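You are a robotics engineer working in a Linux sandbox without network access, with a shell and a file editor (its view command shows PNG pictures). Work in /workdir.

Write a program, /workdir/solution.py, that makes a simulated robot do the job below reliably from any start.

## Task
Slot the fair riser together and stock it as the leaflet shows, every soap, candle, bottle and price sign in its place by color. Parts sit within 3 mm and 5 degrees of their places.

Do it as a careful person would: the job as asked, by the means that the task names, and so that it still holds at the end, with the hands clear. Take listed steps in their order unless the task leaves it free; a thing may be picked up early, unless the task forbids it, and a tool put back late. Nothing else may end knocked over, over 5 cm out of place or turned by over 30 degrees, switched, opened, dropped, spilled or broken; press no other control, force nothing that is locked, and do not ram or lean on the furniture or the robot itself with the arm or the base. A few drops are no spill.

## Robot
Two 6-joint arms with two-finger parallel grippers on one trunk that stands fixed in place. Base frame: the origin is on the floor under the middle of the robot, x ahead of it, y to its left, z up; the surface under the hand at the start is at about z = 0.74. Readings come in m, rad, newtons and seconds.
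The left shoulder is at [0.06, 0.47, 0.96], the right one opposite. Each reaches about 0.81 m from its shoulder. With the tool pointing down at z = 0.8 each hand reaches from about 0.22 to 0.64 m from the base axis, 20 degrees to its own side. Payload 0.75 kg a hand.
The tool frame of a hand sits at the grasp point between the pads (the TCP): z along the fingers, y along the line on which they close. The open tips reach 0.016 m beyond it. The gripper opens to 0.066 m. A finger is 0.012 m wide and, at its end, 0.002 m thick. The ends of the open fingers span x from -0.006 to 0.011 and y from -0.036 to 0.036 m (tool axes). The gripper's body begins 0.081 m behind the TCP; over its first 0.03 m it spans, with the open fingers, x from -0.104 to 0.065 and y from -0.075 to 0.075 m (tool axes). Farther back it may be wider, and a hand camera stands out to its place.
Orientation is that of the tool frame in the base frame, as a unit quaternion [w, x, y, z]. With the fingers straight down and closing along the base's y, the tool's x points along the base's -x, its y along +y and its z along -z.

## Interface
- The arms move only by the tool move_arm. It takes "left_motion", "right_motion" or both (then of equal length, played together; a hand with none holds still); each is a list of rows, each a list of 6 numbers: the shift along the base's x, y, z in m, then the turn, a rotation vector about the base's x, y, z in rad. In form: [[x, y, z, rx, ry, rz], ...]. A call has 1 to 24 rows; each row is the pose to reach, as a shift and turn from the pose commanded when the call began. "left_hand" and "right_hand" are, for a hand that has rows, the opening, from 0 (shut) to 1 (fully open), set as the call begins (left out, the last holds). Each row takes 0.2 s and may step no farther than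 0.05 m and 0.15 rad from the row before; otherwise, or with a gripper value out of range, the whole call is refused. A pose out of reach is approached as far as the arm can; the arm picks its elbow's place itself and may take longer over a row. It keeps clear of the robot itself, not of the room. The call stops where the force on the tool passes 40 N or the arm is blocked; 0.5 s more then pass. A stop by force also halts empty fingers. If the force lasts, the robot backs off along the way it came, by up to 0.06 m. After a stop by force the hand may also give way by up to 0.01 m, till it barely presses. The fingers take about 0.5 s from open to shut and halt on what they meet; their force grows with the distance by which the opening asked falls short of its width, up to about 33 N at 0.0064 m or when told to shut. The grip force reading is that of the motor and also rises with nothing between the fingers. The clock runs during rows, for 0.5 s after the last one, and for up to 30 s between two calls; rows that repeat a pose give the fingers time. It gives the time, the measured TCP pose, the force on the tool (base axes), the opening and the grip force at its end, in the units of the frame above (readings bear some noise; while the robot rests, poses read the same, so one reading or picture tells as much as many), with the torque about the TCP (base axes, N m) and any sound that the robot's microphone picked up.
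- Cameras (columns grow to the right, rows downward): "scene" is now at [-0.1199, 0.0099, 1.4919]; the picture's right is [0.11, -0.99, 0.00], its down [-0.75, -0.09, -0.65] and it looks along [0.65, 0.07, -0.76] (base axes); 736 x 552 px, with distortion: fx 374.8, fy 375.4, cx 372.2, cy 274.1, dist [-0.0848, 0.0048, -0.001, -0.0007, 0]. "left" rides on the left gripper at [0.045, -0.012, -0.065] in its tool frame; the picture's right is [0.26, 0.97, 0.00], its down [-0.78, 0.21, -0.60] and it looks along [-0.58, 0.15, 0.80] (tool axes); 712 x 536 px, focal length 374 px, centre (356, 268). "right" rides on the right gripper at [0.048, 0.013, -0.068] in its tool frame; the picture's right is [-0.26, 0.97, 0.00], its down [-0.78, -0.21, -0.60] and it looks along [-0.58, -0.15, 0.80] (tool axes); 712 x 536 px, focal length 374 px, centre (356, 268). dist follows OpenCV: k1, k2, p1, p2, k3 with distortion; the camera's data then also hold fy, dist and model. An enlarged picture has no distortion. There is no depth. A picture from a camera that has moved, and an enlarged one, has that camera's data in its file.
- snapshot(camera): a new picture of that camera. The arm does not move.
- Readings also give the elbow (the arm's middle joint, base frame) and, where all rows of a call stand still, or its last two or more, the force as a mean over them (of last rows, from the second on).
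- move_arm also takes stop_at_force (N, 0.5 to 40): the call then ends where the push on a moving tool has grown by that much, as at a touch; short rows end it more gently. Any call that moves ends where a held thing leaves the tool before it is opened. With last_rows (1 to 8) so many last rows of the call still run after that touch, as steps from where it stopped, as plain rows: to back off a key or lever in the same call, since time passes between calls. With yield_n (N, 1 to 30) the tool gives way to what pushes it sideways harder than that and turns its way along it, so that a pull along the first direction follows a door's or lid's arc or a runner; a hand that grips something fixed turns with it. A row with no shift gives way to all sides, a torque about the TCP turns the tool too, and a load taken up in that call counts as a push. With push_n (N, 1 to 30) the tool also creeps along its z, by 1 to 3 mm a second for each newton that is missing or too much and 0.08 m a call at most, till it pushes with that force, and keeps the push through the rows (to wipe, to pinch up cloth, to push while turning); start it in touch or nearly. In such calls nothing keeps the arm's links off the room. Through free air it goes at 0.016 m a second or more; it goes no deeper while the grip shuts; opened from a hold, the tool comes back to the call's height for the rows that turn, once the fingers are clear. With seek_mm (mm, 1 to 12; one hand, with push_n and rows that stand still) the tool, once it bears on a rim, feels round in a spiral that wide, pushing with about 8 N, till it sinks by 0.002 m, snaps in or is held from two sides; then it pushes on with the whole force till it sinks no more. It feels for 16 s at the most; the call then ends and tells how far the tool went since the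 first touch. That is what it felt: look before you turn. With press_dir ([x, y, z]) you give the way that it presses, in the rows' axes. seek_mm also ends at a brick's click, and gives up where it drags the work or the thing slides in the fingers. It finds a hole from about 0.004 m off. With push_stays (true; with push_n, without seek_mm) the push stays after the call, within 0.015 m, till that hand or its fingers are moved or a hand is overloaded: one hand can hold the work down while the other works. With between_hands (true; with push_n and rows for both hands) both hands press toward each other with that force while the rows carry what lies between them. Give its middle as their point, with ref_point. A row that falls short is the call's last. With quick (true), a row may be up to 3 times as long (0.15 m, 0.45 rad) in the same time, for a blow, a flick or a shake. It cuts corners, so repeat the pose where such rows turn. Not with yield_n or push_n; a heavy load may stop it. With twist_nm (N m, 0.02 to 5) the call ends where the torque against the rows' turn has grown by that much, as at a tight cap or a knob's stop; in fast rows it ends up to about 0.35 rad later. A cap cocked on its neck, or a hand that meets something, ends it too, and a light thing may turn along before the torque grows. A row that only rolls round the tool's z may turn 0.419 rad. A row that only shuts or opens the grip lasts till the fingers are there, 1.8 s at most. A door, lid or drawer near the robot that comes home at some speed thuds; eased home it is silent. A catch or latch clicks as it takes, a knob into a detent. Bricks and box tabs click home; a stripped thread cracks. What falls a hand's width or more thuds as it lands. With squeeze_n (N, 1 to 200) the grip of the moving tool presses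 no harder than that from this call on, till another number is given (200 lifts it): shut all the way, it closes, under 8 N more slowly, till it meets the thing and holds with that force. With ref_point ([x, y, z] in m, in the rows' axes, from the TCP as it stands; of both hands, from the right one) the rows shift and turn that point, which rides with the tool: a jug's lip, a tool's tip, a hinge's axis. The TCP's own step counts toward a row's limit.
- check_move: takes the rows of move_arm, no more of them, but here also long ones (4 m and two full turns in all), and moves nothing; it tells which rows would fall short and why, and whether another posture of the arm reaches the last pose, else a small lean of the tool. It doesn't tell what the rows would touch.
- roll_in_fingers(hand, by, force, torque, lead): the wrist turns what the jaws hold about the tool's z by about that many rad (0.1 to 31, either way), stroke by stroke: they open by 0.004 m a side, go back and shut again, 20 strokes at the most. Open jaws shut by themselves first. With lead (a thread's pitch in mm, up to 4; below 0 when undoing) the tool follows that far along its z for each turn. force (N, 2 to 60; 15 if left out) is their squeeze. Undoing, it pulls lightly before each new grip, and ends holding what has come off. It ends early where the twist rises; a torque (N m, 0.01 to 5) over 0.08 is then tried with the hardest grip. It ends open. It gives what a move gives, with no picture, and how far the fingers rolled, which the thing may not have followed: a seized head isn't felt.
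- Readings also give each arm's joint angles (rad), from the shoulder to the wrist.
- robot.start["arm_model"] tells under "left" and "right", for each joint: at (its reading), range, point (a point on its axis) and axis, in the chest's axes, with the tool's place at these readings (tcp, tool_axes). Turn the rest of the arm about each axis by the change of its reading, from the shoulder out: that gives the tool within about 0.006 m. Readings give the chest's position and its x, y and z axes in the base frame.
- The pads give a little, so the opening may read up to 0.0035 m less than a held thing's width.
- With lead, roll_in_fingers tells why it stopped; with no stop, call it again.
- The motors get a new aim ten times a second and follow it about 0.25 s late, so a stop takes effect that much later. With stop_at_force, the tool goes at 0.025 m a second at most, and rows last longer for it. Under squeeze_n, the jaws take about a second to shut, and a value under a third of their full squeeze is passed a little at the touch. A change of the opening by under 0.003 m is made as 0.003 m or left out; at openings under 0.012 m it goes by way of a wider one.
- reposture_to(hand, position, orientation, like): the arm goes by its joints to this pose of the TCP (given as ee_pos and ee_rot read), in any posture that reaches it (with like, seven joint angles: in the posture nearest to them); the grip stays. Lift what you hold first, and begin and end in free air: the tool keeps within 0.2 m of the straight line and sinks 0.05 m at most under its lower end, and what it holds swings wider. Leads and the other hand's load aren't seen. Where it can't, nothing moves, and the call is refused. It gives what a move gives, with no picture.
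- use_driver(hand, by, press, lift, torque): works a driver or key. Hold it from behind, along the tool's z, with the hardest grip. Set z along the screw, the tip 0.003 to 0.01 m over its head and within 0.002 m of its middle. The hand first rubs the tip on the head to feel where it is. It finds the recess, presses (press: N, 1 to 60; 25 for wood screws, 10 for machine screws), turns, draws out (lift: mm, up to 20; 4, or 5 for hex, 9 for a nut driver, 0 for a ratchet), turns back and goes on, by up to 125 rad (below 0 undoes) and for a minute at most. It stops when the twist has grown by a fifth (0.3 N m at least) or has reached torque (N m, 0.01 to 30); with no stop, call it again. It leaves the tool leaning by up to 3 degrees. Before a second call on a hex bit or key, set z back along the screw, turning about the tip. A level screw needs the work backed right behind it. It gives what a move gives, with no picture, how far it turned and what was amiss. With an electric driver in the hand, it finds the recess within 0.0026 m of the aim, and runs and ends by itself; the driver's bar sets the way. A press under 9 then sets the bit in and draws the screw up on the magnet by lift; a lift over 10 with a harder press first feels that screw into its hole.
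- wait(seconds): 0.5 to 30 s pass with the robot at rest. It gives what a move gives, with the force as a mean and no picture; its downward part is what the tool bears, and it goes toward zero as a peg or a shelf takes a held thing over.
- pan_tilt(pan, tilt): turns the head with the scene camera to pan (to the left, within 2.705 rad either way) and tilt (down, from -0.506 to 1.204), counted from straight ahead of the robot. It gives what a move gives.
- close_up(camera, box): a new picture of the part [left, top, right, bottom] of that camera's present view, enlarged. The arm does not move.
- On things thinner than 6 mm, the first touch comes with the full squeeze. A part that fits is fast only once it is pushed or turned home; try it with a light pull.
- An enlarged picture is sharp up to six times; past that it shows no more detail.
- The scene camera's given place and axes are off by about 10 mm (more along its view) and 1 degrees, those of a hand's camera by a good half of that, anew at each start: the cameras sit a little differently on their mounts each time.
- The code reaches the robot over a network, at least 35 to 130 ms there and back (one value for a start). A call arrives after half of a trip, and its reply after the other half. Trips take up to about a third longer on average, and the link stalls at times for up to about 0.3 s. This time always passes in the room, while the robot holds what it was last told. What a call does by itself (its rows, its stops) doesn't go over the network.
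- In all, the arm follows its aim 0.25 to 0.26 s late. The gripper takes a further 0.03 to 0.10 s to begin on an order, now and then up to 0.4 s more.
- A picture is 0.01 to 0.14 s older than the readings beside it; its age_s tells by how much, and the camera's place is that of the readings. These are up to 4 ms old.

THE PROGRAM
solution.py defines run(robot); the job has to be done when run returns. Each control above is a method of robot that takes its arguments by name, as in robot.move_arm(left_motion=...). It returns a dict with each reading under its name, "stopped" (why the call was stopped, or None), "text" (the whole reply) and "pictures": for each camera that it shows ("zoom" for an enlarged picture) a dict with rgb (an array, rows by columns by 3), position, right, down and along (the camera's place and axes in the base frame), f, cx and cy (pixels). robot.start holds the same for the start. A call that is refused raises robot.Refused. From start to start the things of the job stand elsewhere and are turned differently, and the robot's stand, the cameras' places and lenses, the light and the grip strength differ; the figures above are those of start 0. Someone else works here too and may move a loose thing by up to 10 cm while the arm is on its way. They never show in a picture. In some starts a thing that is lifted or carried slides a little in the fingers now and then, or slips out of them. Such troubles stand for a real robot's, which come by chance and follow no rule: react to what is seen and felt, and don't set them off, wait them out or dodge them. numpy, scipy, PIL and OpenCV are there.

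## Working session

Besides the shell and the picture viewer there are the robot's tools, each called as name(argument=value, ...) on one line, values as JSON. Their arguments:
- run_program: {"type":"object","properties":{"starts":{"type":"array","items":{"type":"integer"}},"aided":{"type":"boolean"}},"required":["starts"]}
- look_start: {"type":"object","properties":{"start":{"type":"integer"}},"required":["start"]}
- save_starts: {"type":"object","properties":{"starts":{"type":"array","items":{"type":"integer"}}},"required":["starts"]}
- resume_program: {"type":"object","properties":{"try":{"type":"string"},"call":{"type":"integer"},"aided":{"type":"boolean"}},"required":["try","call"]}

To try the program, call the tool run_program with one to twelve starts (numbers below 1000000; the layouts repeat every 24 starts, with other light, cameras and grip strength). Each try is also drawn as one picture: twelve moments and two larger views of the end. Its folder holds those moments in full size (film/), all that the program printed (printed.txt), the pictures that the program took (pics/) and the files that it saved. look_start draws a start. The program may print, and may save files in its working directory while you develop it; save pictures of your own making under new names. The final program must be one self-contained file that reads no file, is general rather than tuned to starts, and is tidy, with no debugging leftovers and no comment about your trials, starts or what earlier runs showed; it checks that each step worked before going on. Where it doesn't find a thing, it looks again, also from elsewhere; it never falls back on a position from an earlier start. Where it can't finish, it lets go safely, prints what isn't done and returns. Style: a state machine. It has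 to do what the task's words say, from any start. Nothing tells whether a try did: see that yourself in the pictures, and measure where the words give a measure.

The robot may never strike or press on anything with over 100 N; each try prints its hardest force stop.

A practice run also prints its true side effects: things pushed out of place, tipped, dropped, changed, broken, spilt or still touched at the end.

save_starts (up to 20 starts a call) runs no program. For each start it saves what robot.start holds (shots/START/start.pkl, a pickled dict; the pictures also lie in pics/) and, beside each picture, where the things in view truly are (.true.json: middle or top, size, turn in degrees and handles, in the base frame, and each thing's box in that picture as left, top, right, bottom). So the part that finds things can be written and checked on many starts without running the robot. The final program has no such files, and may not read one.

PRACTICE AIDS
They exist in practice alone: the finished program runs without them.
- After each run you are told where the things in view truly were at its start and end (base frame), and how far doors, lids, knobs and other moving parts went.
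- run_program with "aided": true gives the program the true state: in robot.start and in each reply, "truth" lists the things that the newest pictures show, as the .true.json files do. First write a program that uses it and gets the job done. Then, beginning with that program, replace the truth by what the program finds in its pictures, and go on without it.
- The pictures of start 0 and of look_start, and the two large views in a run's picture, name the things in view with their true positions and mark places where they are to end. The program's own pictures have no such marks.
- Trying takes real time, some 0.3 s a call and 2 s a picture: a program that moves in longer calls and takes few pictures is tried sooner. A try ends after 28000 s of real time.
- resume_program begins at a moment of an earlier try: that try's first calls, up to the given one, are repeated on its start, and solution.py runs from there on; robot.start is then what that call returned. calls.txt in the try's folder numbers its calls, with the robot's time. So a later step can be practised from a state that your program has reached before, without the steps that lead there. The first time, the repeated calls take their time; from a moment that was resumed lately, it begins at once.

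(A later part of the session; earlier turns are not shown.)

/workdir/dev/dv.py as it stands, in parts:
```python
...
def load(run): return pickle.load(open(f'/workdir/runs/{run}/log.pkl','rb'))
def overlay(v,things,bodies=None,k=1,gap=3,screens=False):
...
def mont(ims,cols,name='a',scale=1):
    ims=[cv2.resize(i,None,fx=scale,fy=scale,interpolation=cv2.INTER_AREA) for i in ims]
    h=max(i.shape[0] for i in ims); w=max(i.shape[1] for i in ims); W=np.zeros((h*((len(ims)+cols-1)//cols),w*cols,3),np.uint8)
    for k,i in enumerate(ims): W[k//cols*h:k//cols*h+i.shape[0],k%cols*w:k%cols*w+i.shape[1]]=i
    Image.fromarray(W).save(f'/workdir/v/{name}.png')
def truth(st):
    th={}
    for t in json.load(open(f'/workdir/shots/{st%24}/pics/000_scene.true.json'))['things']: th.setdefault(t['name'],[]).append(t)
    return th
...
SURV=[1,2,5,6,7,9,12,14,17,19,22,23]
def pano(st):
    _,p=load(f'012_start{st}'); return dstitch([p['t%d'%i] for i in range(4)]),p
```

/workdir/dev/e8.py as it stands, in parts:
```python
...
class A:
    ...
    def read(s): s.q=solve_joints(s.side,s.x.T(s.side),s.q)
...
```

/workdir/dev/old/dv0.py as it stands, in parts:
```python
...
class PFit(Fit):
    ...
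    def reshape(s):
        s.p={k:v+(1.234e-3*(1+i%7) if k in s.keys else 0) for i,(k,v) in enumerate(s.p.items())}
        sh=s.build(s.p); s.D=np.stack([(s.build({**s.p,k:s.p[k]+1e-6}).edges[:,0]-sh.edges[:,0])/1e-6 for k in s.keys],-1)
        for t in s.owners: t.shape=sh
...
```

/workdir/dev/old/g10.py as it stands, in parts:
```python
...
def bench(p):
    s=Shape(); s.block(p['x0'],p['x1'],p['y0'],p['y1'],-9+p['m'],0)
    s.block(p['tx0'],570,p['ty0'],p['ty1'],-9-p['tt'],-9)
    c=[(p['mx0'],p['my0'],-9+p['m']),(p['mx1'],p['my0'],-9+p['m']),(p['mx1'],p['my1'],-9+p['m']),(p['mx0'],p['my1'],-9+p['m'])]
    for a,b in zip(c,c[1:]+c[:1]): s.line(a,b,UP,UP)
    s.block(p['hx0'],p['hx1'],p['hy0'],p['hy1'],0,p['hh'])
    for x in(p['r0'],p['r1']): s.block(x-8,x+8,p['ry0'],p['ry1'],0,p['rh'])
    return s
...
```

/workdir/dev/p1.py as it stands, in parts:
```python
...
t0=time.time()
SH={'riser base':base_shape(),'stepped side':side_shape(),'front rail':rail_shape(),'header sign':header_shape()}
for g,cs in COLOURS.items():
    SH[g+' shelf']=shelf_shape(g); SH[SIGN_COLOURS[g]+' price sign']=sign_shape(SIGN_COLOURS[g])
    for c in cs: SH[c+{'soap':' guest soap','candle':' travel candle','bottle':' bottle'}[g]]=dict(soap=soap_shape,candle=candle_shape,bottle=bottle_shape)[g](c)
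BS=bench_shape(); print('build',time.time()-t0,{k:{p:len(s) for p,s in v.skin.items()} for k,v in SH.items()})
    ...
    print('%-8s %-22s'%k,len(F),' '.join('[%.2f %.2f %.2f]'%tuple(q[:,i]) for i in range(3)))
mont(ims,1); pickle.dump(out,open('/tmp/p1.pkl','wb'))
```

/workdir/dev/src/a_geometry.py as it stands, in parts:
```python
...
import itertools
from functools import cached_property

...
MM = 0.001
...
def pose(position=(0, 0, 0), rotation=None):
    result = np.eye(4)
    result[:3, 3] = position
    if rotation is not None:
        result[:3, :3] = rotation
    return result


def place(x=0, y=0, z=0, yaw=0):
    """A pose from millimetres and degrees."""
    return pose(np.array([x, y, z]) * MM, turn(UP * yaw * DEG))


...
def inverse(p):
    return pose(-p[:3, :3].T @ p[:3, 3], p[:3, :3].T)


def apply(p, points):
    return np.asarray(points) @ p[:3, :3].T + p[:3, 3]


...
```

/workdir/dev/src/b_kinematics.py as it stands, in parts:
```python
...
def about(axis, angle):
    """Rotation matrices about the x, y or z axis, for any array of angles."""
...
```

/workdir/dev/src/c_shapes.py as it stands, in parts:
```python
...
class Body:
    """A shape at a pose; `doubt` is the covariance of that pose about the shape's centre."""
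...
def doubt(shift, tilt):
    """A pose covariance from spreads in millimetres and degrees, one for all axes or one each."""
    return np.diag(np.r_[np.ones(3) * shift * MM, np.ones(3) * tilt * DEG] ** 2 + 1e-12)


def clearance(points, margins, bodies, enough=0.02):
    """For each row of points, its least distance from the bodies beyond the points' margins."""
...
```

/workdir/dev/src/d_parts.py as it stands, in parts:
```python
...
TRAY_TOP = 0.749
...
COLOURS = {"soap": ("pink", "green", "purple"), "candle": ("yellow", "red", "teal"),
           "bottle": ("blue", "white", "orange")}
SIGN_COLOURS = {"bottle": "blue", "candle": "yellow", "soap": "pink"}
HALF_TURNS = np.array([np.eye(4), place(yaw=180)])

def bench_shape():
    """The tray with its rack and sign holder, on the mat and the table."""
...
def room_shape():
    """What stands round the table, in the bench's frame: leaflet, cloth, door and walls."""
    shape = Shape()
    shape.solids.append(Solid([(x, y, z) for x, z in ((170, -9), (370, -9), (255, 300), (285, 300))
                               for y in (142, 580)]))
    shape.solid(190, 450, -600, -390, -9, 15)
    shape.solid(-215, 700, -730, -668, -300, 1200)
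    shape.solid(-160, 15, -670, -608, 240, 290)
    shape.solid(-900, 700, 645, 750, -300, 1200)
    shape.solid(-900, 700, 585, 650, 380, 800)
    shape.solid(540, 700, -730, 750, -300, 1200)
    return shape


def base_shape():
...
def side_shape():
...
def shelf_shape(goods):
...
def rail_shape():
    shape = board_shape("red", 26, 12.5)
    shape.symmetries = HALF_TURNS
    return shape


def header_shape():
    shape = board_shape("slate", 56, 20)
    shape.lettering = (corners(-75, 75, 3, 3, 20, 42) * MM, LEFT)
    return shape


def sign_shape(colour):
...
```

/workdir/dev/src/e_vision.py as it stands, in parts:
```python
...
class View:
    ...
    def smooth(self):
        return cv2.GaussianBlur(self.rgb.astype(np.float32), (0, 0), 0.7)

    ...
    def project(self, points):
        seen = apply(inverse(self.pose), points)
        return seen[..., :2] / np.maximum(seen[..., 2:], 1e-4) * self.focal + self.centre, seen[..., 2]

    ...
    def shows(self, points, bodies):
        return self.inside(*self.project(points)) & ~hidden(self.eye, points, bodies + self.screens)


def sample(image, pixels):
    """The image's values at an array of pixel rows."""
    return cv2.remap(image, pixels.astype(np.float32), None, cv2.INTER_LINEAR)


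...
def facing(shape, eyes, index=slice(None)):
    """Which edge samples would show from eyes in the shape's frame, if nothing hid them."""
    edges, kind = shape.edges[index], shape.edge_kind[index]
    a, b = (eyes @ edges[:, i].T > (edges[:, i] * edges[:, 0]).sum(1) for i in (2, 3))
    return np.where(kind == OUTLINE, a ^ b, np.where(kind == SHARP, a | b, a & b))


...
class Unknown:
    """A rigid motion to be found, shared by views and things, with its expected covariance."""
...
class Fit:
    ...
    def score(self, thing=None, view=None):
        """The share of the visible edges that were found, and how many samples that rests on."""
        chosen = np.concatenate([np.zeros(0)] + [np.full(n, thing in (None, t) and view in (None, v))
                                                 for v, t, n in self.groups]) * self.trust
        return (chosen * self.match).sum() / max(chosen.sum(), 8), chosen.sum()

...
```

```bash
cd /workdir/dev; cat > src/f_finder.py <<'EOF'


# ---------------------------------------------------------------- finding things

# Each paint in light and in shade, as log(red/green), log(blue/green) and log(brightness),
# counted from the colour of the tray.
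PAINTS = {
    "blue": ((-0.47, 0.78, -0.15), (-0.28, 0.62, -0.95)), "pink": ((0.12, 0.45, 0.35), (0.24, 0.33, -0.55)),
    "green": ((-0.36, 0.03, 0.15), (-0.54, -0.14, -0.4), (-0.26, -0.06, -0.6)),
    "purple": ((0, 0.67, 0.25), (0.09, 0.8, -0.3), (0.05, 0.5, -0.55)),
    "red": ((0.8, 0.33, -0.45), (0.8, -0.2, -1.35)), "coral": ((0.55, 0.25, -0.1), (0.52, 0, -0.9)),
    "teal": ((-0.78, 0.38, -0.1), (-0.26, 0.08, -0.75)), "yellow": ((-0.04, -0.52, 0.1), (0.08, -0.75, -0.7)),
    "orange": ((0.33, -0.28, -0.05), (0.48, -0.45, -0.65)), "white": ((-0.17, 0.34, 0.5), (-0.08, 0.22, -0.15)),
    "tin": ((-0.2, 0.37, 0.35), (-0.12, 0.3, -0.3)), "sage": ((-0.3, 0.22, 0.15), (-0.22, 0.1, -0.9)),
    "slate": ((-0.28, 0.36, -0.8), (-0.08, 0.2, -1.6)), "cherry": ((0.17, -0.14, 0), (0.21, -0.18, -0.4)),
    "walnut": ((0.04, 0.2, -0.8), (0.18, -0.1, -1.15)), "mat": ((-0.6, 0.16, -0.35), (-0.55, 0.1, -0.6)),
}
SHADES = np.stack(np.meshgrid(np.arange(-1.2, 1.2, 0.04), np.arange(-1.2, 1.2, 0.04),
                              np.arange(-2.4, 1.2, 0.15), indexing="ij"), -1)
RESTS = np.array([np.eye(3), about(0, np.pi / 2), about(0, -np.pi / 2),
                  about(1, np.pi / 2), about(1, -np.pi / 2), about(0, np.pi)])


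@cache
def paint_table(paint):
    """How much each shade is like the paint."""
    tones = [np.add(a, np.subtract(b, a) * share) for a, b in itertools.combinations(PAINTS[paint], 2)
             for share in np.linspace(0, 1, 6)]
    distance = np.min([(((SHADES - tone) / (0.09, 0.12, 0.3)) ** 2).sum(-1) for tone in tones], 0)
    return np.exp(-0.5 * distance).astype(np.float32).ravel()


class Ground:
    """The height of the surface on which a thing would rest, all over the table."""

    CELL = 2 * MM

    def __init__(self, bench, things):
        self.map = np.full((700, 900), -1, np.float32)
        tops = [apply(bench.pose, solid.corners) for solid in bench.shape.solids[:2]]
        tops += [apply(thing.pose, thing.shape.box) for thing in things if thing.shape.bears_things]
        for top in sorted(tops, key=lambda points: points[:, 2].max()):
            outline = cv2.convexHull(self.cells(top)[:, ::-1].astype(np.int32))
            cv2.fillConvexPoly(self.map, outline, float(np.sort(top[:, 2])[4:].mean()))

    def cells(self, points):
        return np.clip(np.rint((points[..., :2] + (0.1, 0.9)) / self.CELL).astype(int), 0, (699, 899))

    def height(self, points):
        cells = self.cells(points)
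        return self.map[cells[..., 0], cells[..., 1]]

    def resting_doubt(self, thing):
        """A thing that lies over an edge may lean; one on even ground doesn't."""
        heights = self.height(apply(thing.pose, thing.shape.box))
        if np.ptp(heights) < 3 * MM:
            return doubt((4, 4, 1.2), (0.6, 0.6, 4))
        lean = min(12, 0.4 / thing.shape.radius + 2)
        return doubt(5, (lean, lean, 4))


class Finder:
    """Searches one view for things, by their paint and their edges."""

    BLURS = (5, 2.5, 1.2)

    def __init__(self, view, bench, things):
        self.view, self.random = view, np.random.default_rng(int(view.rgb[::16, ::16].sum()))
        tray = apply(bench.pose, self.random.uniform((-0.2, -0.43, 0.001), (0.13, 0.43, 0.001), (1500, 3)))
        colours = sample(view.smooth, view.project(tray[view.shows(tray, things)])[0][None]) \
            if view.shows(tray, things).any() else view.smooth[::8, ::8]
        tones = np.log(view.smooth / np.median(colours.reshape(-1, 3), 0).clip(20).astype(np.float32) + 0.02)
        features = (tones[..., 0] - tones[..., 1], tones[..., 2] - tones[..., 1], tones.mean(2))
        origin, step = SHADES[0, 0, 0], SHADES[1, 1, 1] - SHADES[0, 0, 0]
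        self.shades = np.ravel_multi_index([np.rint((f - o) / s).astype(int) for f, o, s in zip(features, origin, step)],
                                           SHADES.shape[:3], mode="clip")
        dx, dy = (cv2.Sobel(view.smooth, cv2.CV_32F, *order, scale=1 / 8) for order in ((1, 0), (0, 1)))
        grain = np.dstack([(dy * dy - dx * dx).sum(2), -2 * (dx * dy).sum(2)])
        grain /= (dx * dx + dy * dy).sum(2)[..., None] + 40
        self.grain = [cv2.GaussianBlur(grain, (0, 0), blur) * np.float32(np.sqrt(blur)) for blur in self.BLURS]

    def likeness(self, paint):
        return paint_table(paint)[self.shades]

    def covered(self, bodies):
        """Where upright things and the robot fill the view."""
        mask = np.zeros(self.shades.shape, np.uint8)
        for body in bodies + self.view.screens:
            for solid in body.shape.solids:
                pixels, depth = self.view.project(apply(body.pose, solid.corners))
                if depth.min() > 0.005:
                    cv2.fillConvexPoly(mask, cv2.convexHull(np.rint(pixels).astype(np.int32)), 1)
        return mask > 0

    def rate(self, shape, turns, places, level):
        """How well the shape would match at each of many poses."""
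        view = self.view
        turns, places = view.pose[:3, :3].T @ turns, apply(inverse(view.pose), places)
        eyes = -np.einsum("nji,nj->ni", turns, places)
        turns, places = turns.astype(np.float32), places.astype(np.float32)[..., None]

        def pixels(seen):
            return (seen[:, :2] / seen[:, 2:].clip(0.01) * view.focal).transpose(0, 2, 1) + view.centre

        painted = 0
        for paint, skin in self.skin.items():
            shown = eyes @ skin[:, 1].T > (skin[:, 0] * skin[:, 1]).sum(1)
            values = sample(self.maps[paint][level], pixels(turns @ skin[:, 0].T + places))
            painted += (values * shown).sum(1) / shown.sum(1).clip(2) / len(self.skin)
        edges = shape.edges[self.some_edges].astype(np.float32)
        seen, heading = turns @ edges[:, 0].T + places, turns @ edges[:, 1].T
        u, v = (heading[:, i] * seen[:, 2] - seen[:, i] * heading[:, 2] for i in (0, 1))
        grain = sample(self.grain[level], pixels(seen))
        lined = (grain[..., 0] * (u * u - v * v) + grain[..., 1] * 2 * u * v) / (u * u + v * v + 1e-9)
        shown = facing(shape, eyes, self.some_edges)
        return painted * (0.4 + (lined * shown).sum(1) / shown.sum(1).clip(8))

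    def prepare(self, shape, covered):
        self.skin = {paint: self.random.permutation(skin)[:48 // len(shape.skin)].astype(np.float32)
                     for paint, skin in shape.skin.items()}
        plain = np.where(covered, 0.25, 1).astype(np.float32)
        self.maps = {paint: [cv2.GaussianBlur(self.likeness(paint) * plain, (0, 0), blur * 0.6) for blur in self.BLURS]
                     for paint in shape.skin}
        bends = np.linalg.norm(np.cross(shape.edges[:, 2], shape.edges[:, 3]), axis=1)
        share = np.where(shape.edge_kind == OUTLINE, 0.3 * bends, 1) * np.sqrt(shape.edge_trust)
        self.some_edges = self.random.choice(len(share), 90, False, share / share.sum())

    def scatter(self, shape, ground, covered, count):
        """Poses that put a painted spot of the shape on a pixel of that colour."""
        pixels, spots = [], []
        for paint, skin in self.skin.items():
            weight = (self.maps[paint][-1] * ~covered)[::2, ::2].astype(float) ** 2
            weight = (weight / (0.03 + cv2.blur(weight, (41, 41))).clip(0.03)).ravel() + 1e-12
            chosen = self.random.choice(len(weight), count // len(self.skin), p=weight / weight.sum())
            pixels.append(2 * np.array(np.unravel_index(chosen, covered[::2, ::2].shape)[::-1]).T)
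            spots.append(self.random.choice(skin[:, 0], len(chosen)))
        rays, count = self.view.rays(np.vstack(pixels)), sum(map(len, spots))
        rests = RESTS[self.random.choice(6, count, p=(0.6, 0.12, 0.12, 0.05, 0.05, 0.06))]
        turns = about(2, self.random.uniform(0, 2 * np.pi, count)) @ rests
        arms = np.einsum("nij,nj->ni", turns, np.vstack(spots) - shape.centre)
        levels = np.where(self.random.random(count) < 0.75, TRAY_TOP - 0.004,
                          self.random.choice(np.unique(ground.map)[1:], count))
        rise = levels + arms[:, 2] - (turns[:, 2] @ (shape.box - shape.centre).T).min(1) - self.view.eye[2]
        return turns, self.view.eye + rays * (rise / np.minimum(rays[:, 2], -0.05))[:, None] - arms

    def breed(self, shape, ground, turns, centres):
        """Keeps the best poses and tries others near them, ever nearer; returns the best apart."""
        for level, step in ((0, 1), (0, 0.6), (1, 0.35), (1, 0.2), (2, 0.1), (2, 0)):
            centres[:, 2] = ground(centres) - (turns[:, 2] @ (shape.box - shape.centre).T).min(1)
            order = np.argsort(-self.rate(shape, turns, centres - turns @ shape.centre, level))[:600]
            leaders, chosen = [], []
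            while len(order) and len(leaders) < 6:
                alike = ((np.linalg.norm(centres[order] - centres[order[0]], axis=1) < 0.025)
                         & (abs(turns[order, 2] @ turns[order[0], 2]) > 0.7))
                leaders.append(order[0])
                chosen += list(order[alike][:24 // (1 + len(leaders) // 2)])
                order = order[~alike]
            if step:
                children = np.repeat(chosen, 14)
                noise = self.random.standard_normal((len(children), 3)) * step * (np.arange(len(children)) % 14 > 0)[:, None]
                turns = about(2, noise[:, 2] * 0.012 / shape.radius) @ turns[children]
                centres = centres[children] + noise * (7 * MM + 0.05 * shape.radius)
        return [pose(centres[i] - turns[i] @ shape.centre, turns[i]) for i in leaders]

    def paint_match(self, thing, bodies):
        """The mean likeness of the thing's skin where it shows."""
        means = []
        for paint, skin in thing.shape.skin.items():
            points, normals = apply(thing.pose, skin[:, 0]), skin[:, 1] @ thing.pose[:3, :3].T
            shown = (((self.view.eye - points) * normals).sum(1) > 0) & self.view.shows(points + MM * normals, bodies)
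            if shown.any():
                columns, rows = np.rint(self.view.project(points[shown])[0]).astype(int).T
                means.append(paint_table(paint)[self.shades[rows, columns]].mean())
        return np.mean(means) if means else 0

    def find(self, thing, bench, others):
        """The best pose of the thing with its doubt, and a mark for the match."""
        ground = Ground(bench, others)
        covered = self.covered([other for other in others if not other.shape.bears_things])
        self.prepare(thing.shape, covered)
        guesses = self.scatter(thing.shape, ground, covered, int(3000 + 50000 * thing.shape.radius))
        results = [(0, None)]
        for guess in self.breed(thing.shape, ground.height, *guesses)[:4]:
            trial = Body(thing.name, thing.shape, guess)
            if self.paint_match(trial, others) < max(0.15, 0.8 * max(mark for mark, _ in results)):
                continue
            unknown = Unknown([trial], trial.centre, ground.resting_doubt(trial))
            edges, support = Fit([self.view], [trial], others + [trial, bench], [unknown]).score()
            trial.doubt = unknown.covariance
            inside = clearance(apply(trial.pose, trial.shape.probes)[None], 0, others)[0] < -6 * MM
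            results.append((edges * self.paint_match(trial, others) * min(1, support / 20) * (1 - inside / 2), trial))
        return max(results, key=lambda result: result[0])
EOF
sed -i 's/from functools import cached_property/from functools import cache, cached_property/' src/a_geometry.py
sed -i 's/board_shape("red", 26/board_shape("coral", 26/' src/d_parts.py
cat > p2.py <<'EOF'
from dv import *
SH={'riser base':base_shape()}
for g in COLOURS: SH[g+' shelf']=shelf_shape(g)
SH.update({'stepped side':side_shape(),'stepped side ':side_shape(),'header sign':header_shape(),'front rail':rail_shape()})
for g,cs in COLOURS.items():
    SH[SIGN_COLOURS[g]+' price sign']=sign_shape(SIGN_COLOURS[g])
for g,cs in COLOURS.items():
    for c in cs: SH[c+{'soap':' guest soap','candle':' travel candle','bottle':' bottle'}[g]]=dict(soap=soap_shape,candle=candle_shape,bottle=bottle_shape)[g](c)
BS=bench_shape(); cal=pickle.load(open('/tmp/p1.pkl','rb')); ims=[]; stats={}
for st in [int(a) for a in sys.argv[1:]] or SURV:
    v,_=pano(st); th=truth(st); v.pose=cal[st][0]; be=Body('bench',BS,cal[st][1]); t0=time.time(); F=Finder(v,be,[]); found=[]; msg=[]
    for n,sh in SH.items():
        m,t=F.find(Body(n,sh),be,found); e=''
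        if t is None: msg.append(n+' NONE'); continue
        if n.strip() in th:
            c=apply(t.pose,sh.box.mean(0)); d=min(np.linalg.norm(c-x['centre']) for x in th[n.strip()]); e='/%.0f'%(d*1e3)+'!!'*int(d>.006)
        msg.append('%s %.2f%s%s'%(''.join(w[:3] for w in n.split()),m,e,'' if abs(t.pose[2,2])>.85 else ' LYING'))
        if m>0.12: found.append(t)
    print(st,'%.1fs'%(time.time()-t0),' '.join(msg)); ims.append(overlay(v,found,gap=2))
mont(ims[:6],2,scale=.62)
EOF
python p2.py
```

```text
1 3.0s risbas 0.50/0 soashe 0.39/0 canshe 0.37/10!! botshe 0.27/0 stesid 0.28/65!! stesid 0.23/49!! heasig 0.58/1 frorai 0.07/25!! pinprisig 0.34/3 yelprisig 0.41/3 bluprisig 0.23 pinguesoa 0.35/0 greguesoa 0.42/0 purguesoa 0.34/1 yeltracan 0.45/0 redtracan 0.38/1 teatracan 0.41/1 blubot 0.09 LYING whibot 0.21 LYING orabot 0.20
2 2.5s risbas 0.41/0 soashe 0.40/1 canshe 0.31/8!! botshe 0.32/0 stesid 0.33/131!! stesid 0.44/108!! heasig 0.56/24!! frorai 0.01/1 pinprisig 0.50/166!! LYING yelprisig 0.31/3 bluprisig 0.20 LYING pinguesoa 0.18/0 greguesoa 0.51/0 purguesoa 0.18/1 yeltracan 0.44/2 redtracan 0.42/10!! teatracan 0.31/12!! blubot 0.20 whibot 0.40 orange bottle NONE
5 2.5s risbas 0.49/1 soashe 0.44/2 canshe 0.45/11!! botshe 0.29/0 stesid 0.56/189!! stesid 0.45/162!! heasig 0.45/7!! frorai 0.08/19!! pinprisig 0.40/3 yelprisig 0.33/2 bluprisig 0.23 pinguesoa 0.29/0 greguesoa 0.48/1 purguesoa 0.34/0 yeltracan 0.39/7!! redtracan 0.36/2 teatracan 0.38/1 blubot 0.11 LYING whibot 0.25 LYING orange bottle NONE
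6 2.5s risbas 0.53/0 soashe 0.43/0 canshe 0.41/8!! botshe 0.37/0 stesid 0.59/215!! stesid 0.29/146!! LYING heasig 0.56/3 frorai 0.21/29!! pinprisig 0.29/1 LYING yelprisig 0.33/3 bluprisig 0.28 pinguesoa 0.26/1 greguesoa 0.30/1 purguesoa 0.23/1 yeltracan 0.40/1 redtracan 0.34/0 teatracan 0.35/1 blubot 0.14 whibot 0.27 orabot 0.10
7 2.4s risbas 0.65/1 soashe 0.54/0 canshe 0.54/4 botshe 0.44/0 stesid 0.56/163!! stesid 0.21/10!! heasig 0.63/36!! frorai 0.03/24!! pinprisig 0.42/3 yelprisig 0.35/3 bluprisig 0.26 pinguesoa 0.36/0 greguesoa 0.50/1 purguesoa 0.38/0 yeltracan 0.30/0 redtracan 0.34/1 teatracan 0.21/970!! blubot 0.13 whibot 0.51 orabot 0.11
9 2.4s risbas 0.51/1 soashe 0.37/0 canshe 0.32/1 botshe 0.26/0 stesid 0.29/65!! stesid 0.21/4 heasig 0.34/191!! LYING frorai 0.02/22!! pinprisig 0.41/166!! LYING yelprisig 0.30/3 bluprisig 0.37 LYING pinguesoa 0.28/0 greguesoa 0.37/0 purguesoa 0.25/0 yeltracan 0.45/0 redtracan 0.33/1 teatracan 0.38/1 blubot 0.29 whibot 0.27 LYING orange bottle NONE
12 2.4s risbas 0.49/1 soashe 0.35/0 canshe 0.35/6!! botshe 0.24/0 stesid 0.27/53!! stesid 0.32/75!! heasig 0.57/55!! frorai 0.01/89!! pinprisig 0.50/165!! yelprisig 0.31/3 bluprisig 0.24 pinguesoa 0.10/302!! LYING greguesoa 0.38/1 purguesoa 0.18/359!! LYING yeltracan 0.41/2 redtracan 0.42/1 teatracan 0.33/2 blubot 0.21 whibot 0.26 orange bottle NONE
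14 2.5s risbas 0.51/0 soashe 0.38/1 canshe 0.37/0 botshe 0.26/0 stesid 0.54/191!! stesid 0.50/217!! heasig 0.52/45!! frorai 0.04/20!! pinprisig 0.37/3 yelprisig 0.30/3 bluprisig 0.17 LYING pinguesoa 0.30/1 greguesoa 0.53/1 purguesoa 0.23/1 yeltracan 0.35/7!! redtracan 0.31/2 teatracan 0.35/0 blubot 0.18 LYING whibot 0.28 LYING orange bottle NONE
17 2.3s risbas 0.64/1 soashe 0.53/0 canshe 0.56/0 botshe 0.46/0 stesid 0.62/212!! stesid 0.73/233!! heasig 0.50/0 frorai 0.36/21!! pinprisig 0.47/3 yelprisig 0.41/3 bluprisig 0.25 pinguesoa 0.37/0 greguesoa 0.24/592!! purguesoa 0.28/0 yeltracan 0.52/2 redtracan 0.41/2 teatracan 0.39/8!! blubot 0.03 LYING whibot 0.28 LYING orabot 0.08
19 2.6s risbas 0.52/1 soashe 0.40/0 canshe 0.43/3 botshe 0.27/0 stesid 0.58/200!! stesid 0.56/209!! heasig 0.57/0 frorai 0.02/1 pinprisig 0.33/3 yelprisig 0.34/2 bluprisig 0.23 LYING pinguesoa 0.27/0 greguesoa 0.38/0 purguesoa 0.18/0 yeltracan 0.47/0 redtracan 0.36/1 teatracan 0.41/1 blubot 0.28 whibot 0.23 LYING orabot 0.11
22 2.6s risbas 0.37/2 soashe 0.84/0 canshe 0.71/10!! botshe 0.83/0 stesid 0.56/248!! stesid 0.41/99!! heasig 0.47/1 frorai 0.41/38!! pinprisig 0.46/3 yelprisig 0.25/173!! bluprisig 0.30 pinguesoa 0.56/0 greguesoa 0.69/0 purguesoa 0.70/0 yeltracan 0.39/94!! redtracan 0.41/1 teatracan 0.19/781!! blubot 0.08 LYING whibot 0.34 LYING orabot 0.14 LYING
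23 2.5s risbas 0.49/0 soashe 0.49/0 canshe 0.45/12!! botshe 0.31/0 stesid 0.40/46!! stesid 0.52/176!! heasig 0.54/0 frorai 0.13/33!! pinprisig 0.42/3 yelprisig 0.28/3 bluprisig 0.16 pinguesoa 0.16/3 LYING greguesoa 0.45/1 purguesoa 0.24/0 yeltracan 0.42/1 redtracan 0.30/1 teatracan 0.36/10!! blubot 0.07 whibot 0.31 LYING orange bottle NONE
```

View /workdir/v/a.png

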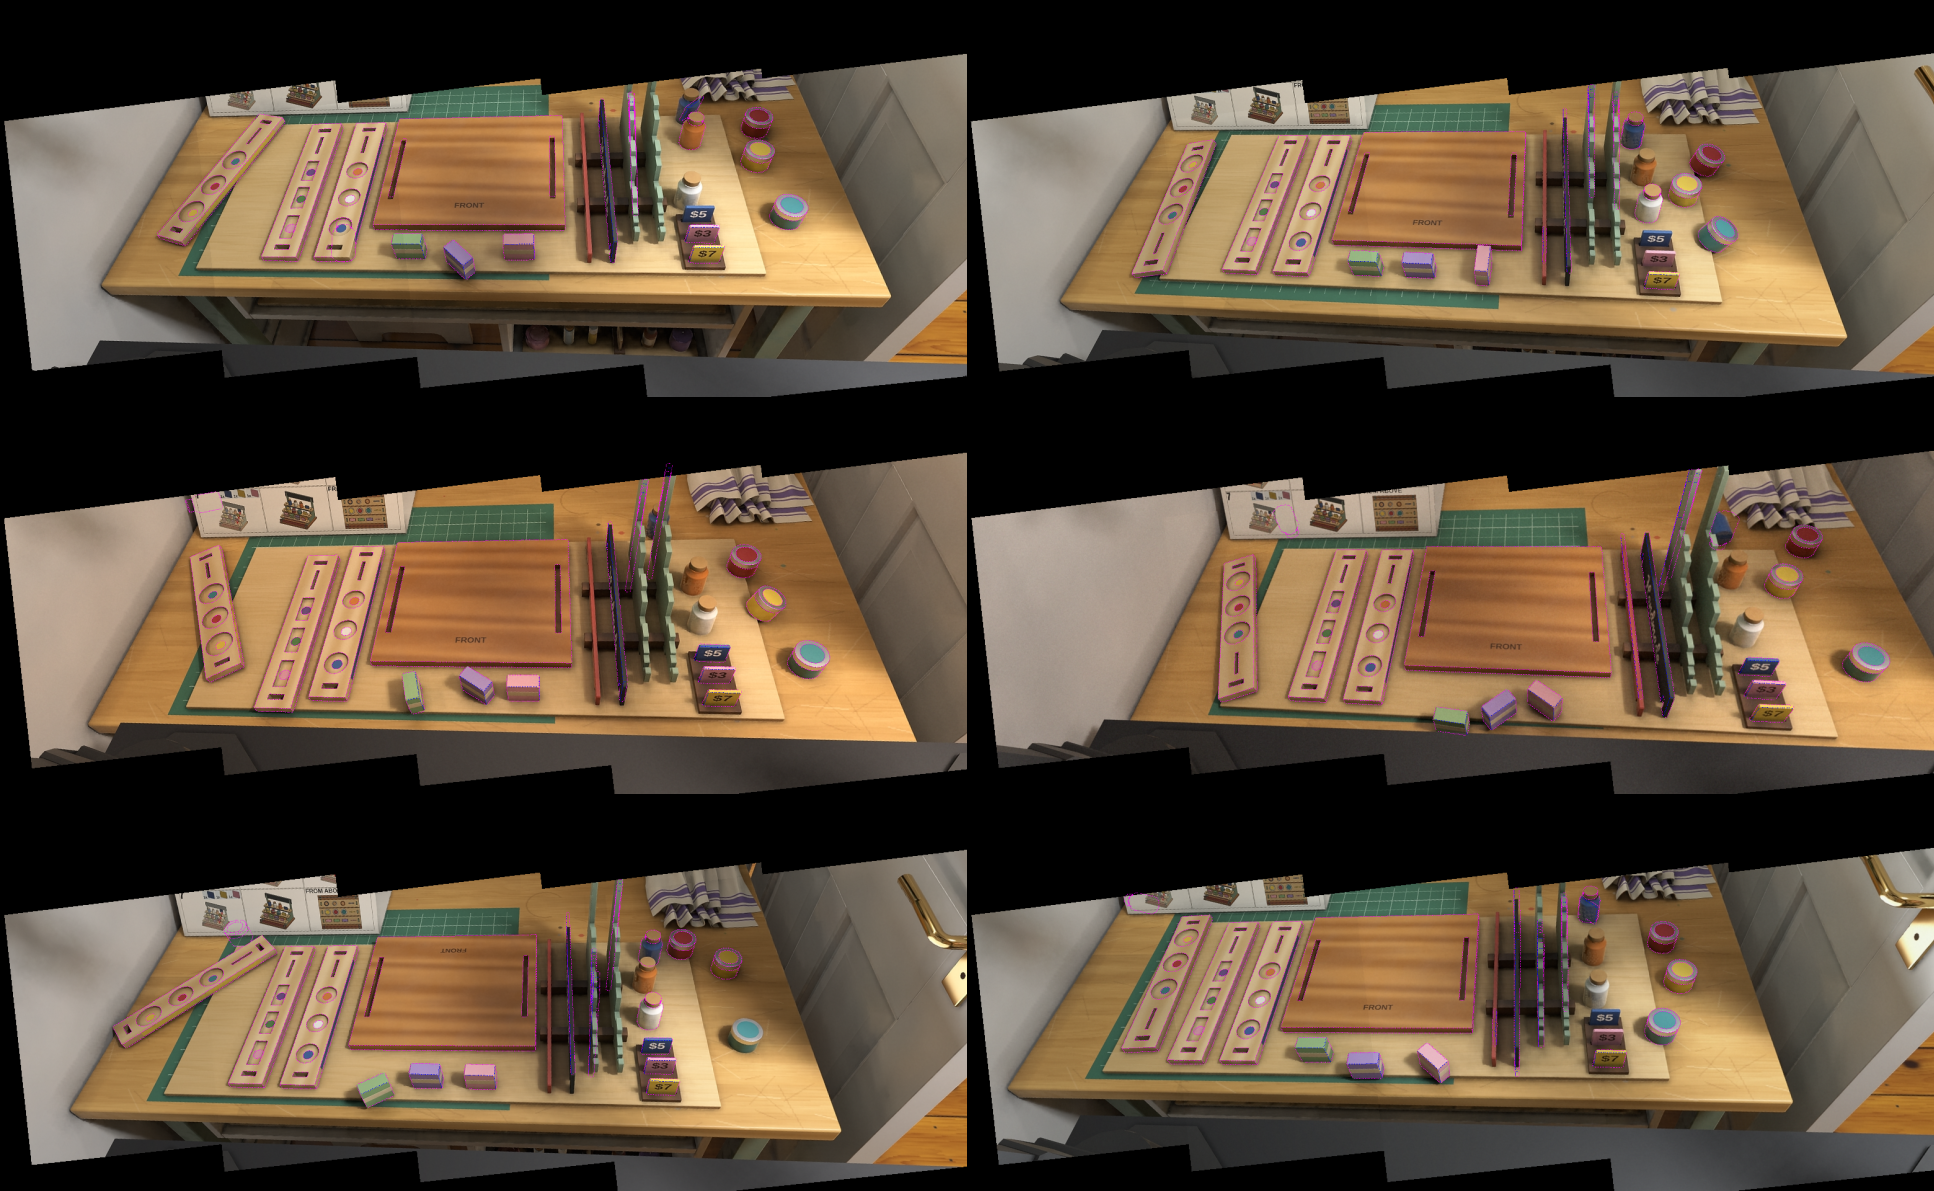

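```bash
cd /workdir/dev; python - <<'EOF'
s=open('src/f_finder.py').read()
a=s.index("    def __init__(self, view, bench, things):"); b=s.index("        features = ")
s=s[:a]+'''    def __init__(self, view, bench, room, things):
        self.view, self.bench, self.room = view, bench, room
        self.random = np.random.default_rng(int(view.rgb[::16, ::16].sum()))
        tray = apply(bench.pose, self.random.uniform((-0.2, -0.43, 0.001), (0.13, 0.43, 0.001), (1500, 3)))
        tray = tray[view.shows(tray, things)]
        colours = (sample(view.smooth, view.project(tray)[0][None]) if len(tray) > 20 else view.smooth).reshape(-1, 3)
        bright = colours[np.argsort(colours[:, 1])[len(colours) * 55 // 100:len(colours) * 85 // 100]]
        tones = np.log(view.smooth * 1.08 / np.median(bright, 0).clip(20) + 0.02)
'''+s[b:]
a=s.index("    def covered(self"); b=s.index("    def rate(")
s=s[:a]+'''    def covered(self, bodies):
        """Where the bodies fill the view."""
        mask = np.zeros(self.shades.shape, np.uint8)
        for body in bodies:
            for solid in body.shape.solids:
                pixels, depth = self.view.project(apply(body.pose, solid.corners))
                if depth.min() > 0.005:
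                    cv2.fillConvexPoly(mask, cv2.convexHull(np.rint(pixels).astype(np.int32)), 1)
        return mask > 0

'''+s[b:]
a=s.index("    def paint_match(self")
s=s[:a]+'''    def paint_match(self, thing, bodies):
        """The mean likeness of the thing's skin where it shows, less if little of it shows."""
        means, shares = [], []
        for paint, skin in thing.shape.skin.items():
            points, normals = apply(thing.pose, skin[:, 0]), skin[:, 1] @ thing.pose[:3, :3].T
            area = ((self.view.eye - points) * normals).sum(1).clip(0)
            shown = (area > 0) & self.view.shows(points + MM * normals, bodies)
            shares.append(area[shown].sum() / max(area.sum(), 1e-6))
            if shown.any():
                columns, rows = np.rint(self.view.project(points[shown])[0]).astype(int).T
                means.append(np.average(paint_table(paint)[self.shades[rows, columns]], 0, area[shown]))
        return np.mean(means) * np.sqrt(np.mean(shares)) if means else 0

    def best_of(self, thing, guesses, others):
        """The guess that fits best, as a mark and a body with its doubt."""
        ground, best = Ground(self.bench, others), (0, None)
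        for guess in guesses:
            trial = Body(thing.name, thing.shape, guess)
            if self.paint_match(trial, others) < max(0.1, best[0]):
                continue
            unknown = Unknown([trial], trial.centre, ground.resting_doubt(trial))
            edges, support = Fit([self.view], [trial], others + [trial, self.bench], [unknown]).score()
            trial.doubt = unknown.covariance
            sunk = clearance(apply(trial.pose, trial.shape.probes)[None], 0, others + [self.room])[0] < -3.5 * MM
            mark = edges * self.paint_match(trial, others) * min(1, support / 20) * (0.5 if sunk else 1)
            best = max(best, (mark, trial), key=lambda result: result[0])
        return best

    def search(self, thing, others):
        """Looks for the thing all over the view."""
        ground = Ground(self.bench, others)
        upright = [other for other in others if not other.shape.bears_things]
        covered = self.covered(upright + self.view.screens + [self.room])
        self.prepare(thing.shape, covered)
        guesses = self.scatter(thing.shape, ground, covered, int(5000 + 50000 * thing.shape.radius))
        return self.best_of(thing, self.breed(thing.shape, ground.height, *guesses), others)
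'''
open('src/f_finder.py','w').write(s)
s=open('src/d_parts.py').read()
s=s.replace('''HALF_TURNS = np''','''RACK_SLOTS = [place(x, y) for x, y in ((-35, -190), (-35, -224), (-32, -260), (-32, -297))]
HOLDER_SLOTS = [place(x, -355, 2, -90) for x in (-187, -151, -115)]
HALF_TURNS = np''')
s=s.replace("    shape.solid(540, 700, -730, 750, -300, 1200)\n","    shape.solid(570, 700, -730, 750, -300, 1200)\n")
open('src/d_parts.py','w').write(s)
EOF
cat > p2.py <<'EOF'
from dv import *
SH={'riser base':base_shape()}
for g in COLOURS: SH[g+' shelf']=shelf_shape(g)
SH.update({'front rail':rail_shape(),'header sign':header_shape(),'stepped side':side_shape(),'stepped side ':side_shape()})
for g,cs in COLOURS.items():
    SH[SIGN_COLOURS[g]+' price sign']=sign_shape(SIGN_COLOURS[g])
for g,cs in COLOURS.items():
    for c in cs: SH[c+{'soap':' guest soap','candle':' travel candle','bottle':' bottle'}[g]]=dict(soap=soap_shape,candle=candle_shape,bottle=bottle_shape)[g](c)
BS=bench_shape(); cal=pickle.load(open('/tmp/p1.pkl','rb')); ims=[]; stats={}
for st in [int(a) for a in sys.argv[1:]] or SURV:
    v,_=pano(st); th=truth(st); v.pose=cal[st][0]; be=Body('bench',BS,cal[st][1]); room=Body('room',room_shape(),be.pose); t0=time.time(); F=Finder(v,be,room,[]); found=[]; msg=[]
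    for n,sh in SH.items():
        hints=HOLDER_SLOTS if 'price' in n else RACK_SLOTS if sh.radius>.1 and not sh.bears_things else []
        hints=[be.pose@h@f for h in hints for f in HALF_TURNS]; hints=[h for h in hints if all(np.linalg.norm(h[:3,3]-o.pose[:3,3])>.015 for o in found)]
        m,t=F.best_of(Body(n,sh),hints,found) if hints else F.search(Body(n,sh),found); e=''
        if t is None: msg.append(n+' NONE'); continue
        if n.strip() in th:
            c=apply(t.pose,sh.box.mean(0)); d=min(np.linalg.norm(c-x['centre']) for x in th[n.strip()]); e='/%.0f'%(d*1e3)+'!!'*int(d>.013)
        msg.append('%s %.2f%s%s'%(''.join(w[:2] for w in n.split()),m,e,'' if abs(t.pose[2,2])>.85 else ' LY'))
        if m>0.05: found.append(t)
    print(st,'%.1fs'%(time.time()-t0),' '.join(msg)); ims.append(overlay(v,found,gap=2)[:,800:])
    for t in found:
        for p,sk in t.shape.skin.items():
            Q=apply(t.pose,sk[:,0]); N=sk[:,1]@t.pose[:3,:3].T; ok=(((v.eye-Q)*N).sum(1)>0.08)&v.shows(Q+N*.001,found)
            if ok.any() and ('bottle' in t.name or p in('sage','slate','coral','pink')): c,r=np.rint(v.project(Q[ok])[0]).astype(int).T; stats.setdefault((p,t.name),[]).append(SHADES.reshape(-1,3)[F.shades[r,c]])
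for k,L in sorted(stats.items()):
    F=np.vstack(L); F=F[np.argsort(F[:,2])]; n=len(F)
    print('%-8s %-22s'%k,n,[np.median(F[int(a*n):int(b*n)],0).round(2).tolist() for a,b in((.05,.3),(.35,.65),(.7,.95))])
mont(ims,3,scale=.8)
EOF
python p2.py
```

```text
1 2.2s riba 0.77/1 sosh 0.89/0 cash 0.60/10 bosh 0.78/0 frra 0.34/1 hesi 0.50/0 stsi 0.20/3 stsi 0.17/2 piprsi 0.62/0 yeprsi 0.52/0 blprsi 0.40 piguso 0.62/0 grguso 0.68/0 puguso 0.69/0 yetrca 0.52/0 retrca 0.42/1 tetrca 0.66/1 blbo 0.21 whbo 0.45 orbo 0.33
2 1.7s riba 0.72/0 sosh 0.86/1 cash 0.67/9 bosh 0.81/0 frra 0.18/0 hesi 0.45/0 stsi 0.23/2 stsi 0.09/4 piprsi 0.58/1 yeprsi 0.49/1 blprsi 0.39 piguso 0.55/0 grguso 0.77/0 puguso 0.63/1 yetrca 0.65/2 retrca 0.59/10 tetrca 0.52/11 blbo 0.21 whbo 0.62 orbo 0.19
5 1.7s riba 0.76/1 sosh 0.86/2 cash 0.80/11 bosh 0.84/0 frra 0.31/1 hesi 0.45/0 stsi 0.16/4 stsi 0.04/3 piprsi 0.57/0 yeprsi 0.46/0 blprsi 0.41 piguso 0.60/0 grguso 0.66/1 puguso 0.54/0 yetrca 0.53/8 retrca 0.57/2 tetrca 0.68/1 blbo 0.05 LY whbo 0.47 orbo 0.26
6 1.7s riba 0.77/0 sosh 0.84/0 cash 0.71/8 bosh 0.80/0 frra 0.40/0 hesi 0.47/1 stsi 0.20/2 stsi 0.06/1 piprsi 0.57/1 yeprsi 0.54/0 blprsi 0.42 piguso 0.60/1 grguso 0.35/0 puguso 0.67/1 yetrca 0.61/1 retrca 0.42/0 tetrca 0.64/1 blbo 0.14 LY whbo 0.20 orbo 0.18
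7 1.8s riba 0.71/1 sosh 0.82/0 cash 0.75/4 bosh 0.78/0 frra 0.25/0 hesi 0.48/0 stsi 0.34/5 stsi 0.25/1 piprsi 0.53/0 yeprsi 0.47/0 blprsi 0.39 piguso 0.58/0 grguso 0.72/1 puguso 0.68/0 yetrca 0.36/0 retrca 0.49/1 tetrca 0.72/1 blbo 0.17 whbo 0.19 LY orbo 0.21
9 1.7s riba 0.57/1 sosh 0.78/0 cash 0.65/1 bosh 0.56/0 frra 0.15/1 hesi 0.06/38!! stsi 0.25/3 stsi 0.12/35!! piprsi 0.48/0 yeprsi 0.44/0 blprsi 0.25 piguso 0.35/0 grguso 0.64/0 puguso 0.51/1 yetrca 0.59/0 retrca 0.50/0 tetrca 0.63/1 blbo 0.26 whbo 0.41 orbo 0.14
12 1.7s riba 0.68/1 sosh 0.86/0 cash 0.75/7 bosh 0.76/0 frra 0.45/1 hesi 0.41/1 stsi 0.36/1 stsi 0.23/4 piprsi 0.62/0 yeprsi 0.56/0 blprsi 0.43 piguso 0.61/1 grguso 0.74/1 puguso 0.66/0 yetrca 0.60/1 retrca 0.51/1 tetrca 0.67/2 blbo 0.19 whbo 0.60 orbo 0.21
14 1.6s riba 0.79/0 sosh 0.84/1 cash 0.80/0 bosh 0.79/0 frra 0.31/0 hesi 0.49/0 stsi 0.21/1 stsi 0.19/2 piprsi 0.60/0 yeprsi 0.52/0 blprsi 0.38 piguso 0.58/1 grguso 0.65/1 puguso 0.66/1 yetrca 0.52/9 retrca 0.47/1 tetrca 0.64/0 blbo 0.23 whbo 0.15 orbo 0.12
17 1.7s riba 0.81/1 sosh 0.81/0 cash 0.76/0 bosh 0.78/0 frra 0.41/0 hesi 0.48/0 stsi 0.19/2 stsi 0.06/1 piprsi 0.52/0 yeprsi 0.52/0 blprsi 0.39 piguso 0.68/0 grguso 0.33/600!! puguso 0.67/0 yetrca 0.71/1 retrca 0.52/2 tetrca 0.31/10 blbo 0.06 LY whbo 0.15 LY orbo 0.22
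19 1.6s riba 0.76/1 sosh 0.82/0 cash 0.76/3 bosh 0.81/0 frra 0.38/0 hesi 0.48/1 stsi 0.18/7 stsi 0.04/4 piprsi 0.51/0 yeprsi 0.51/0 blprsi 0.33 piguso 0.57/0 grguso 0.61/0 puguso 0.62/0 yetrca 0.60/0 retrca 0.42/1 tetrca 0.71/1 blbo 0.19 whbo 0.22 LY orbo 0.25
22 1.8s riba 0.37/2 sosh 0.87/0 cash 0.71/10 bosh 0.83/0 frra 0.38/0 hesi 0.57/0 stsi 0.15/7 stsi 0.04/6 piprsi 0.48/0 yeprsi 0.45/0 blprsi 0.30 piguso 0.59/0 grguso 0.74/0 puguso 0.73/0 yetrca 0.22/7 retrca 0.41/1 tetrca 0.72/1 blbo 0.05 LY whbo 0.49 orbo 0.06 LY
23 1.7s riba 0.78/0 sosh 0.83/0 cash 0.71/12 bosh 0.83/0 frra 0.26/1 hesi 0.54/1 stsi 0.16/8 stsi 0.04/1 piprsi 0.53/0 yeprsi 0.50/0 blprsi 0.35 piguso 0.72/0 grguso 0.68/0 puguso 0.65/0 yetrca 0.67/1 retrca 0.47/1 tetrca 0.65/9 blbo 0.04 whbo 0.52 orbo 0.18
blue     blue bottle            699 [[-0.2, 0.48, -0.75], [-0.2, 0.5, -0.6], [-0.12, 0.16, -0.45]]
coral    front rail             116 [[0.4, -0.04, -0.9], [0.32, 0.0, -0.75], [0.48, 0.08, -0.6]]
orange   orange bottle          807 [[0.2, -0.24, -0.75], [0.28, -0.32, -0.45], [0.24, -0.28, -0.3]]
pink     pink guest soap        928 [[0.2, 0.32, -0.45], [0.12, 0.36, -0.0], [0.08, 0.4, 0.45]]
pink     pink price sign        912 [[0.24, 0.4, -0.6], [0.24, 0.4, -0.45], [0.24, 0.4, -0.3]]
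sage     stepped side           420 [[-0.12, 0.04, -1.2], [-0.2, 0.08, -0.9], [-0.28, 0.16, -0.3]]
sage     stepped side           104 [[-0.28, 0.04, -1.2], [-0.04, 0.0, -0.6], [-0.04, 0.04, 0.15]]
slate    header sign            413 [[-0.04, 0.16, -1.5], [-0.08, 0.2, -1.35], [-0.08, 0.24, -1.2]]
white    white bottle           872 [[-0.08, 0.12, -0.3], [-0.12, 0.28, 0.15], [-0.16, 0.32, 0.3]]
```

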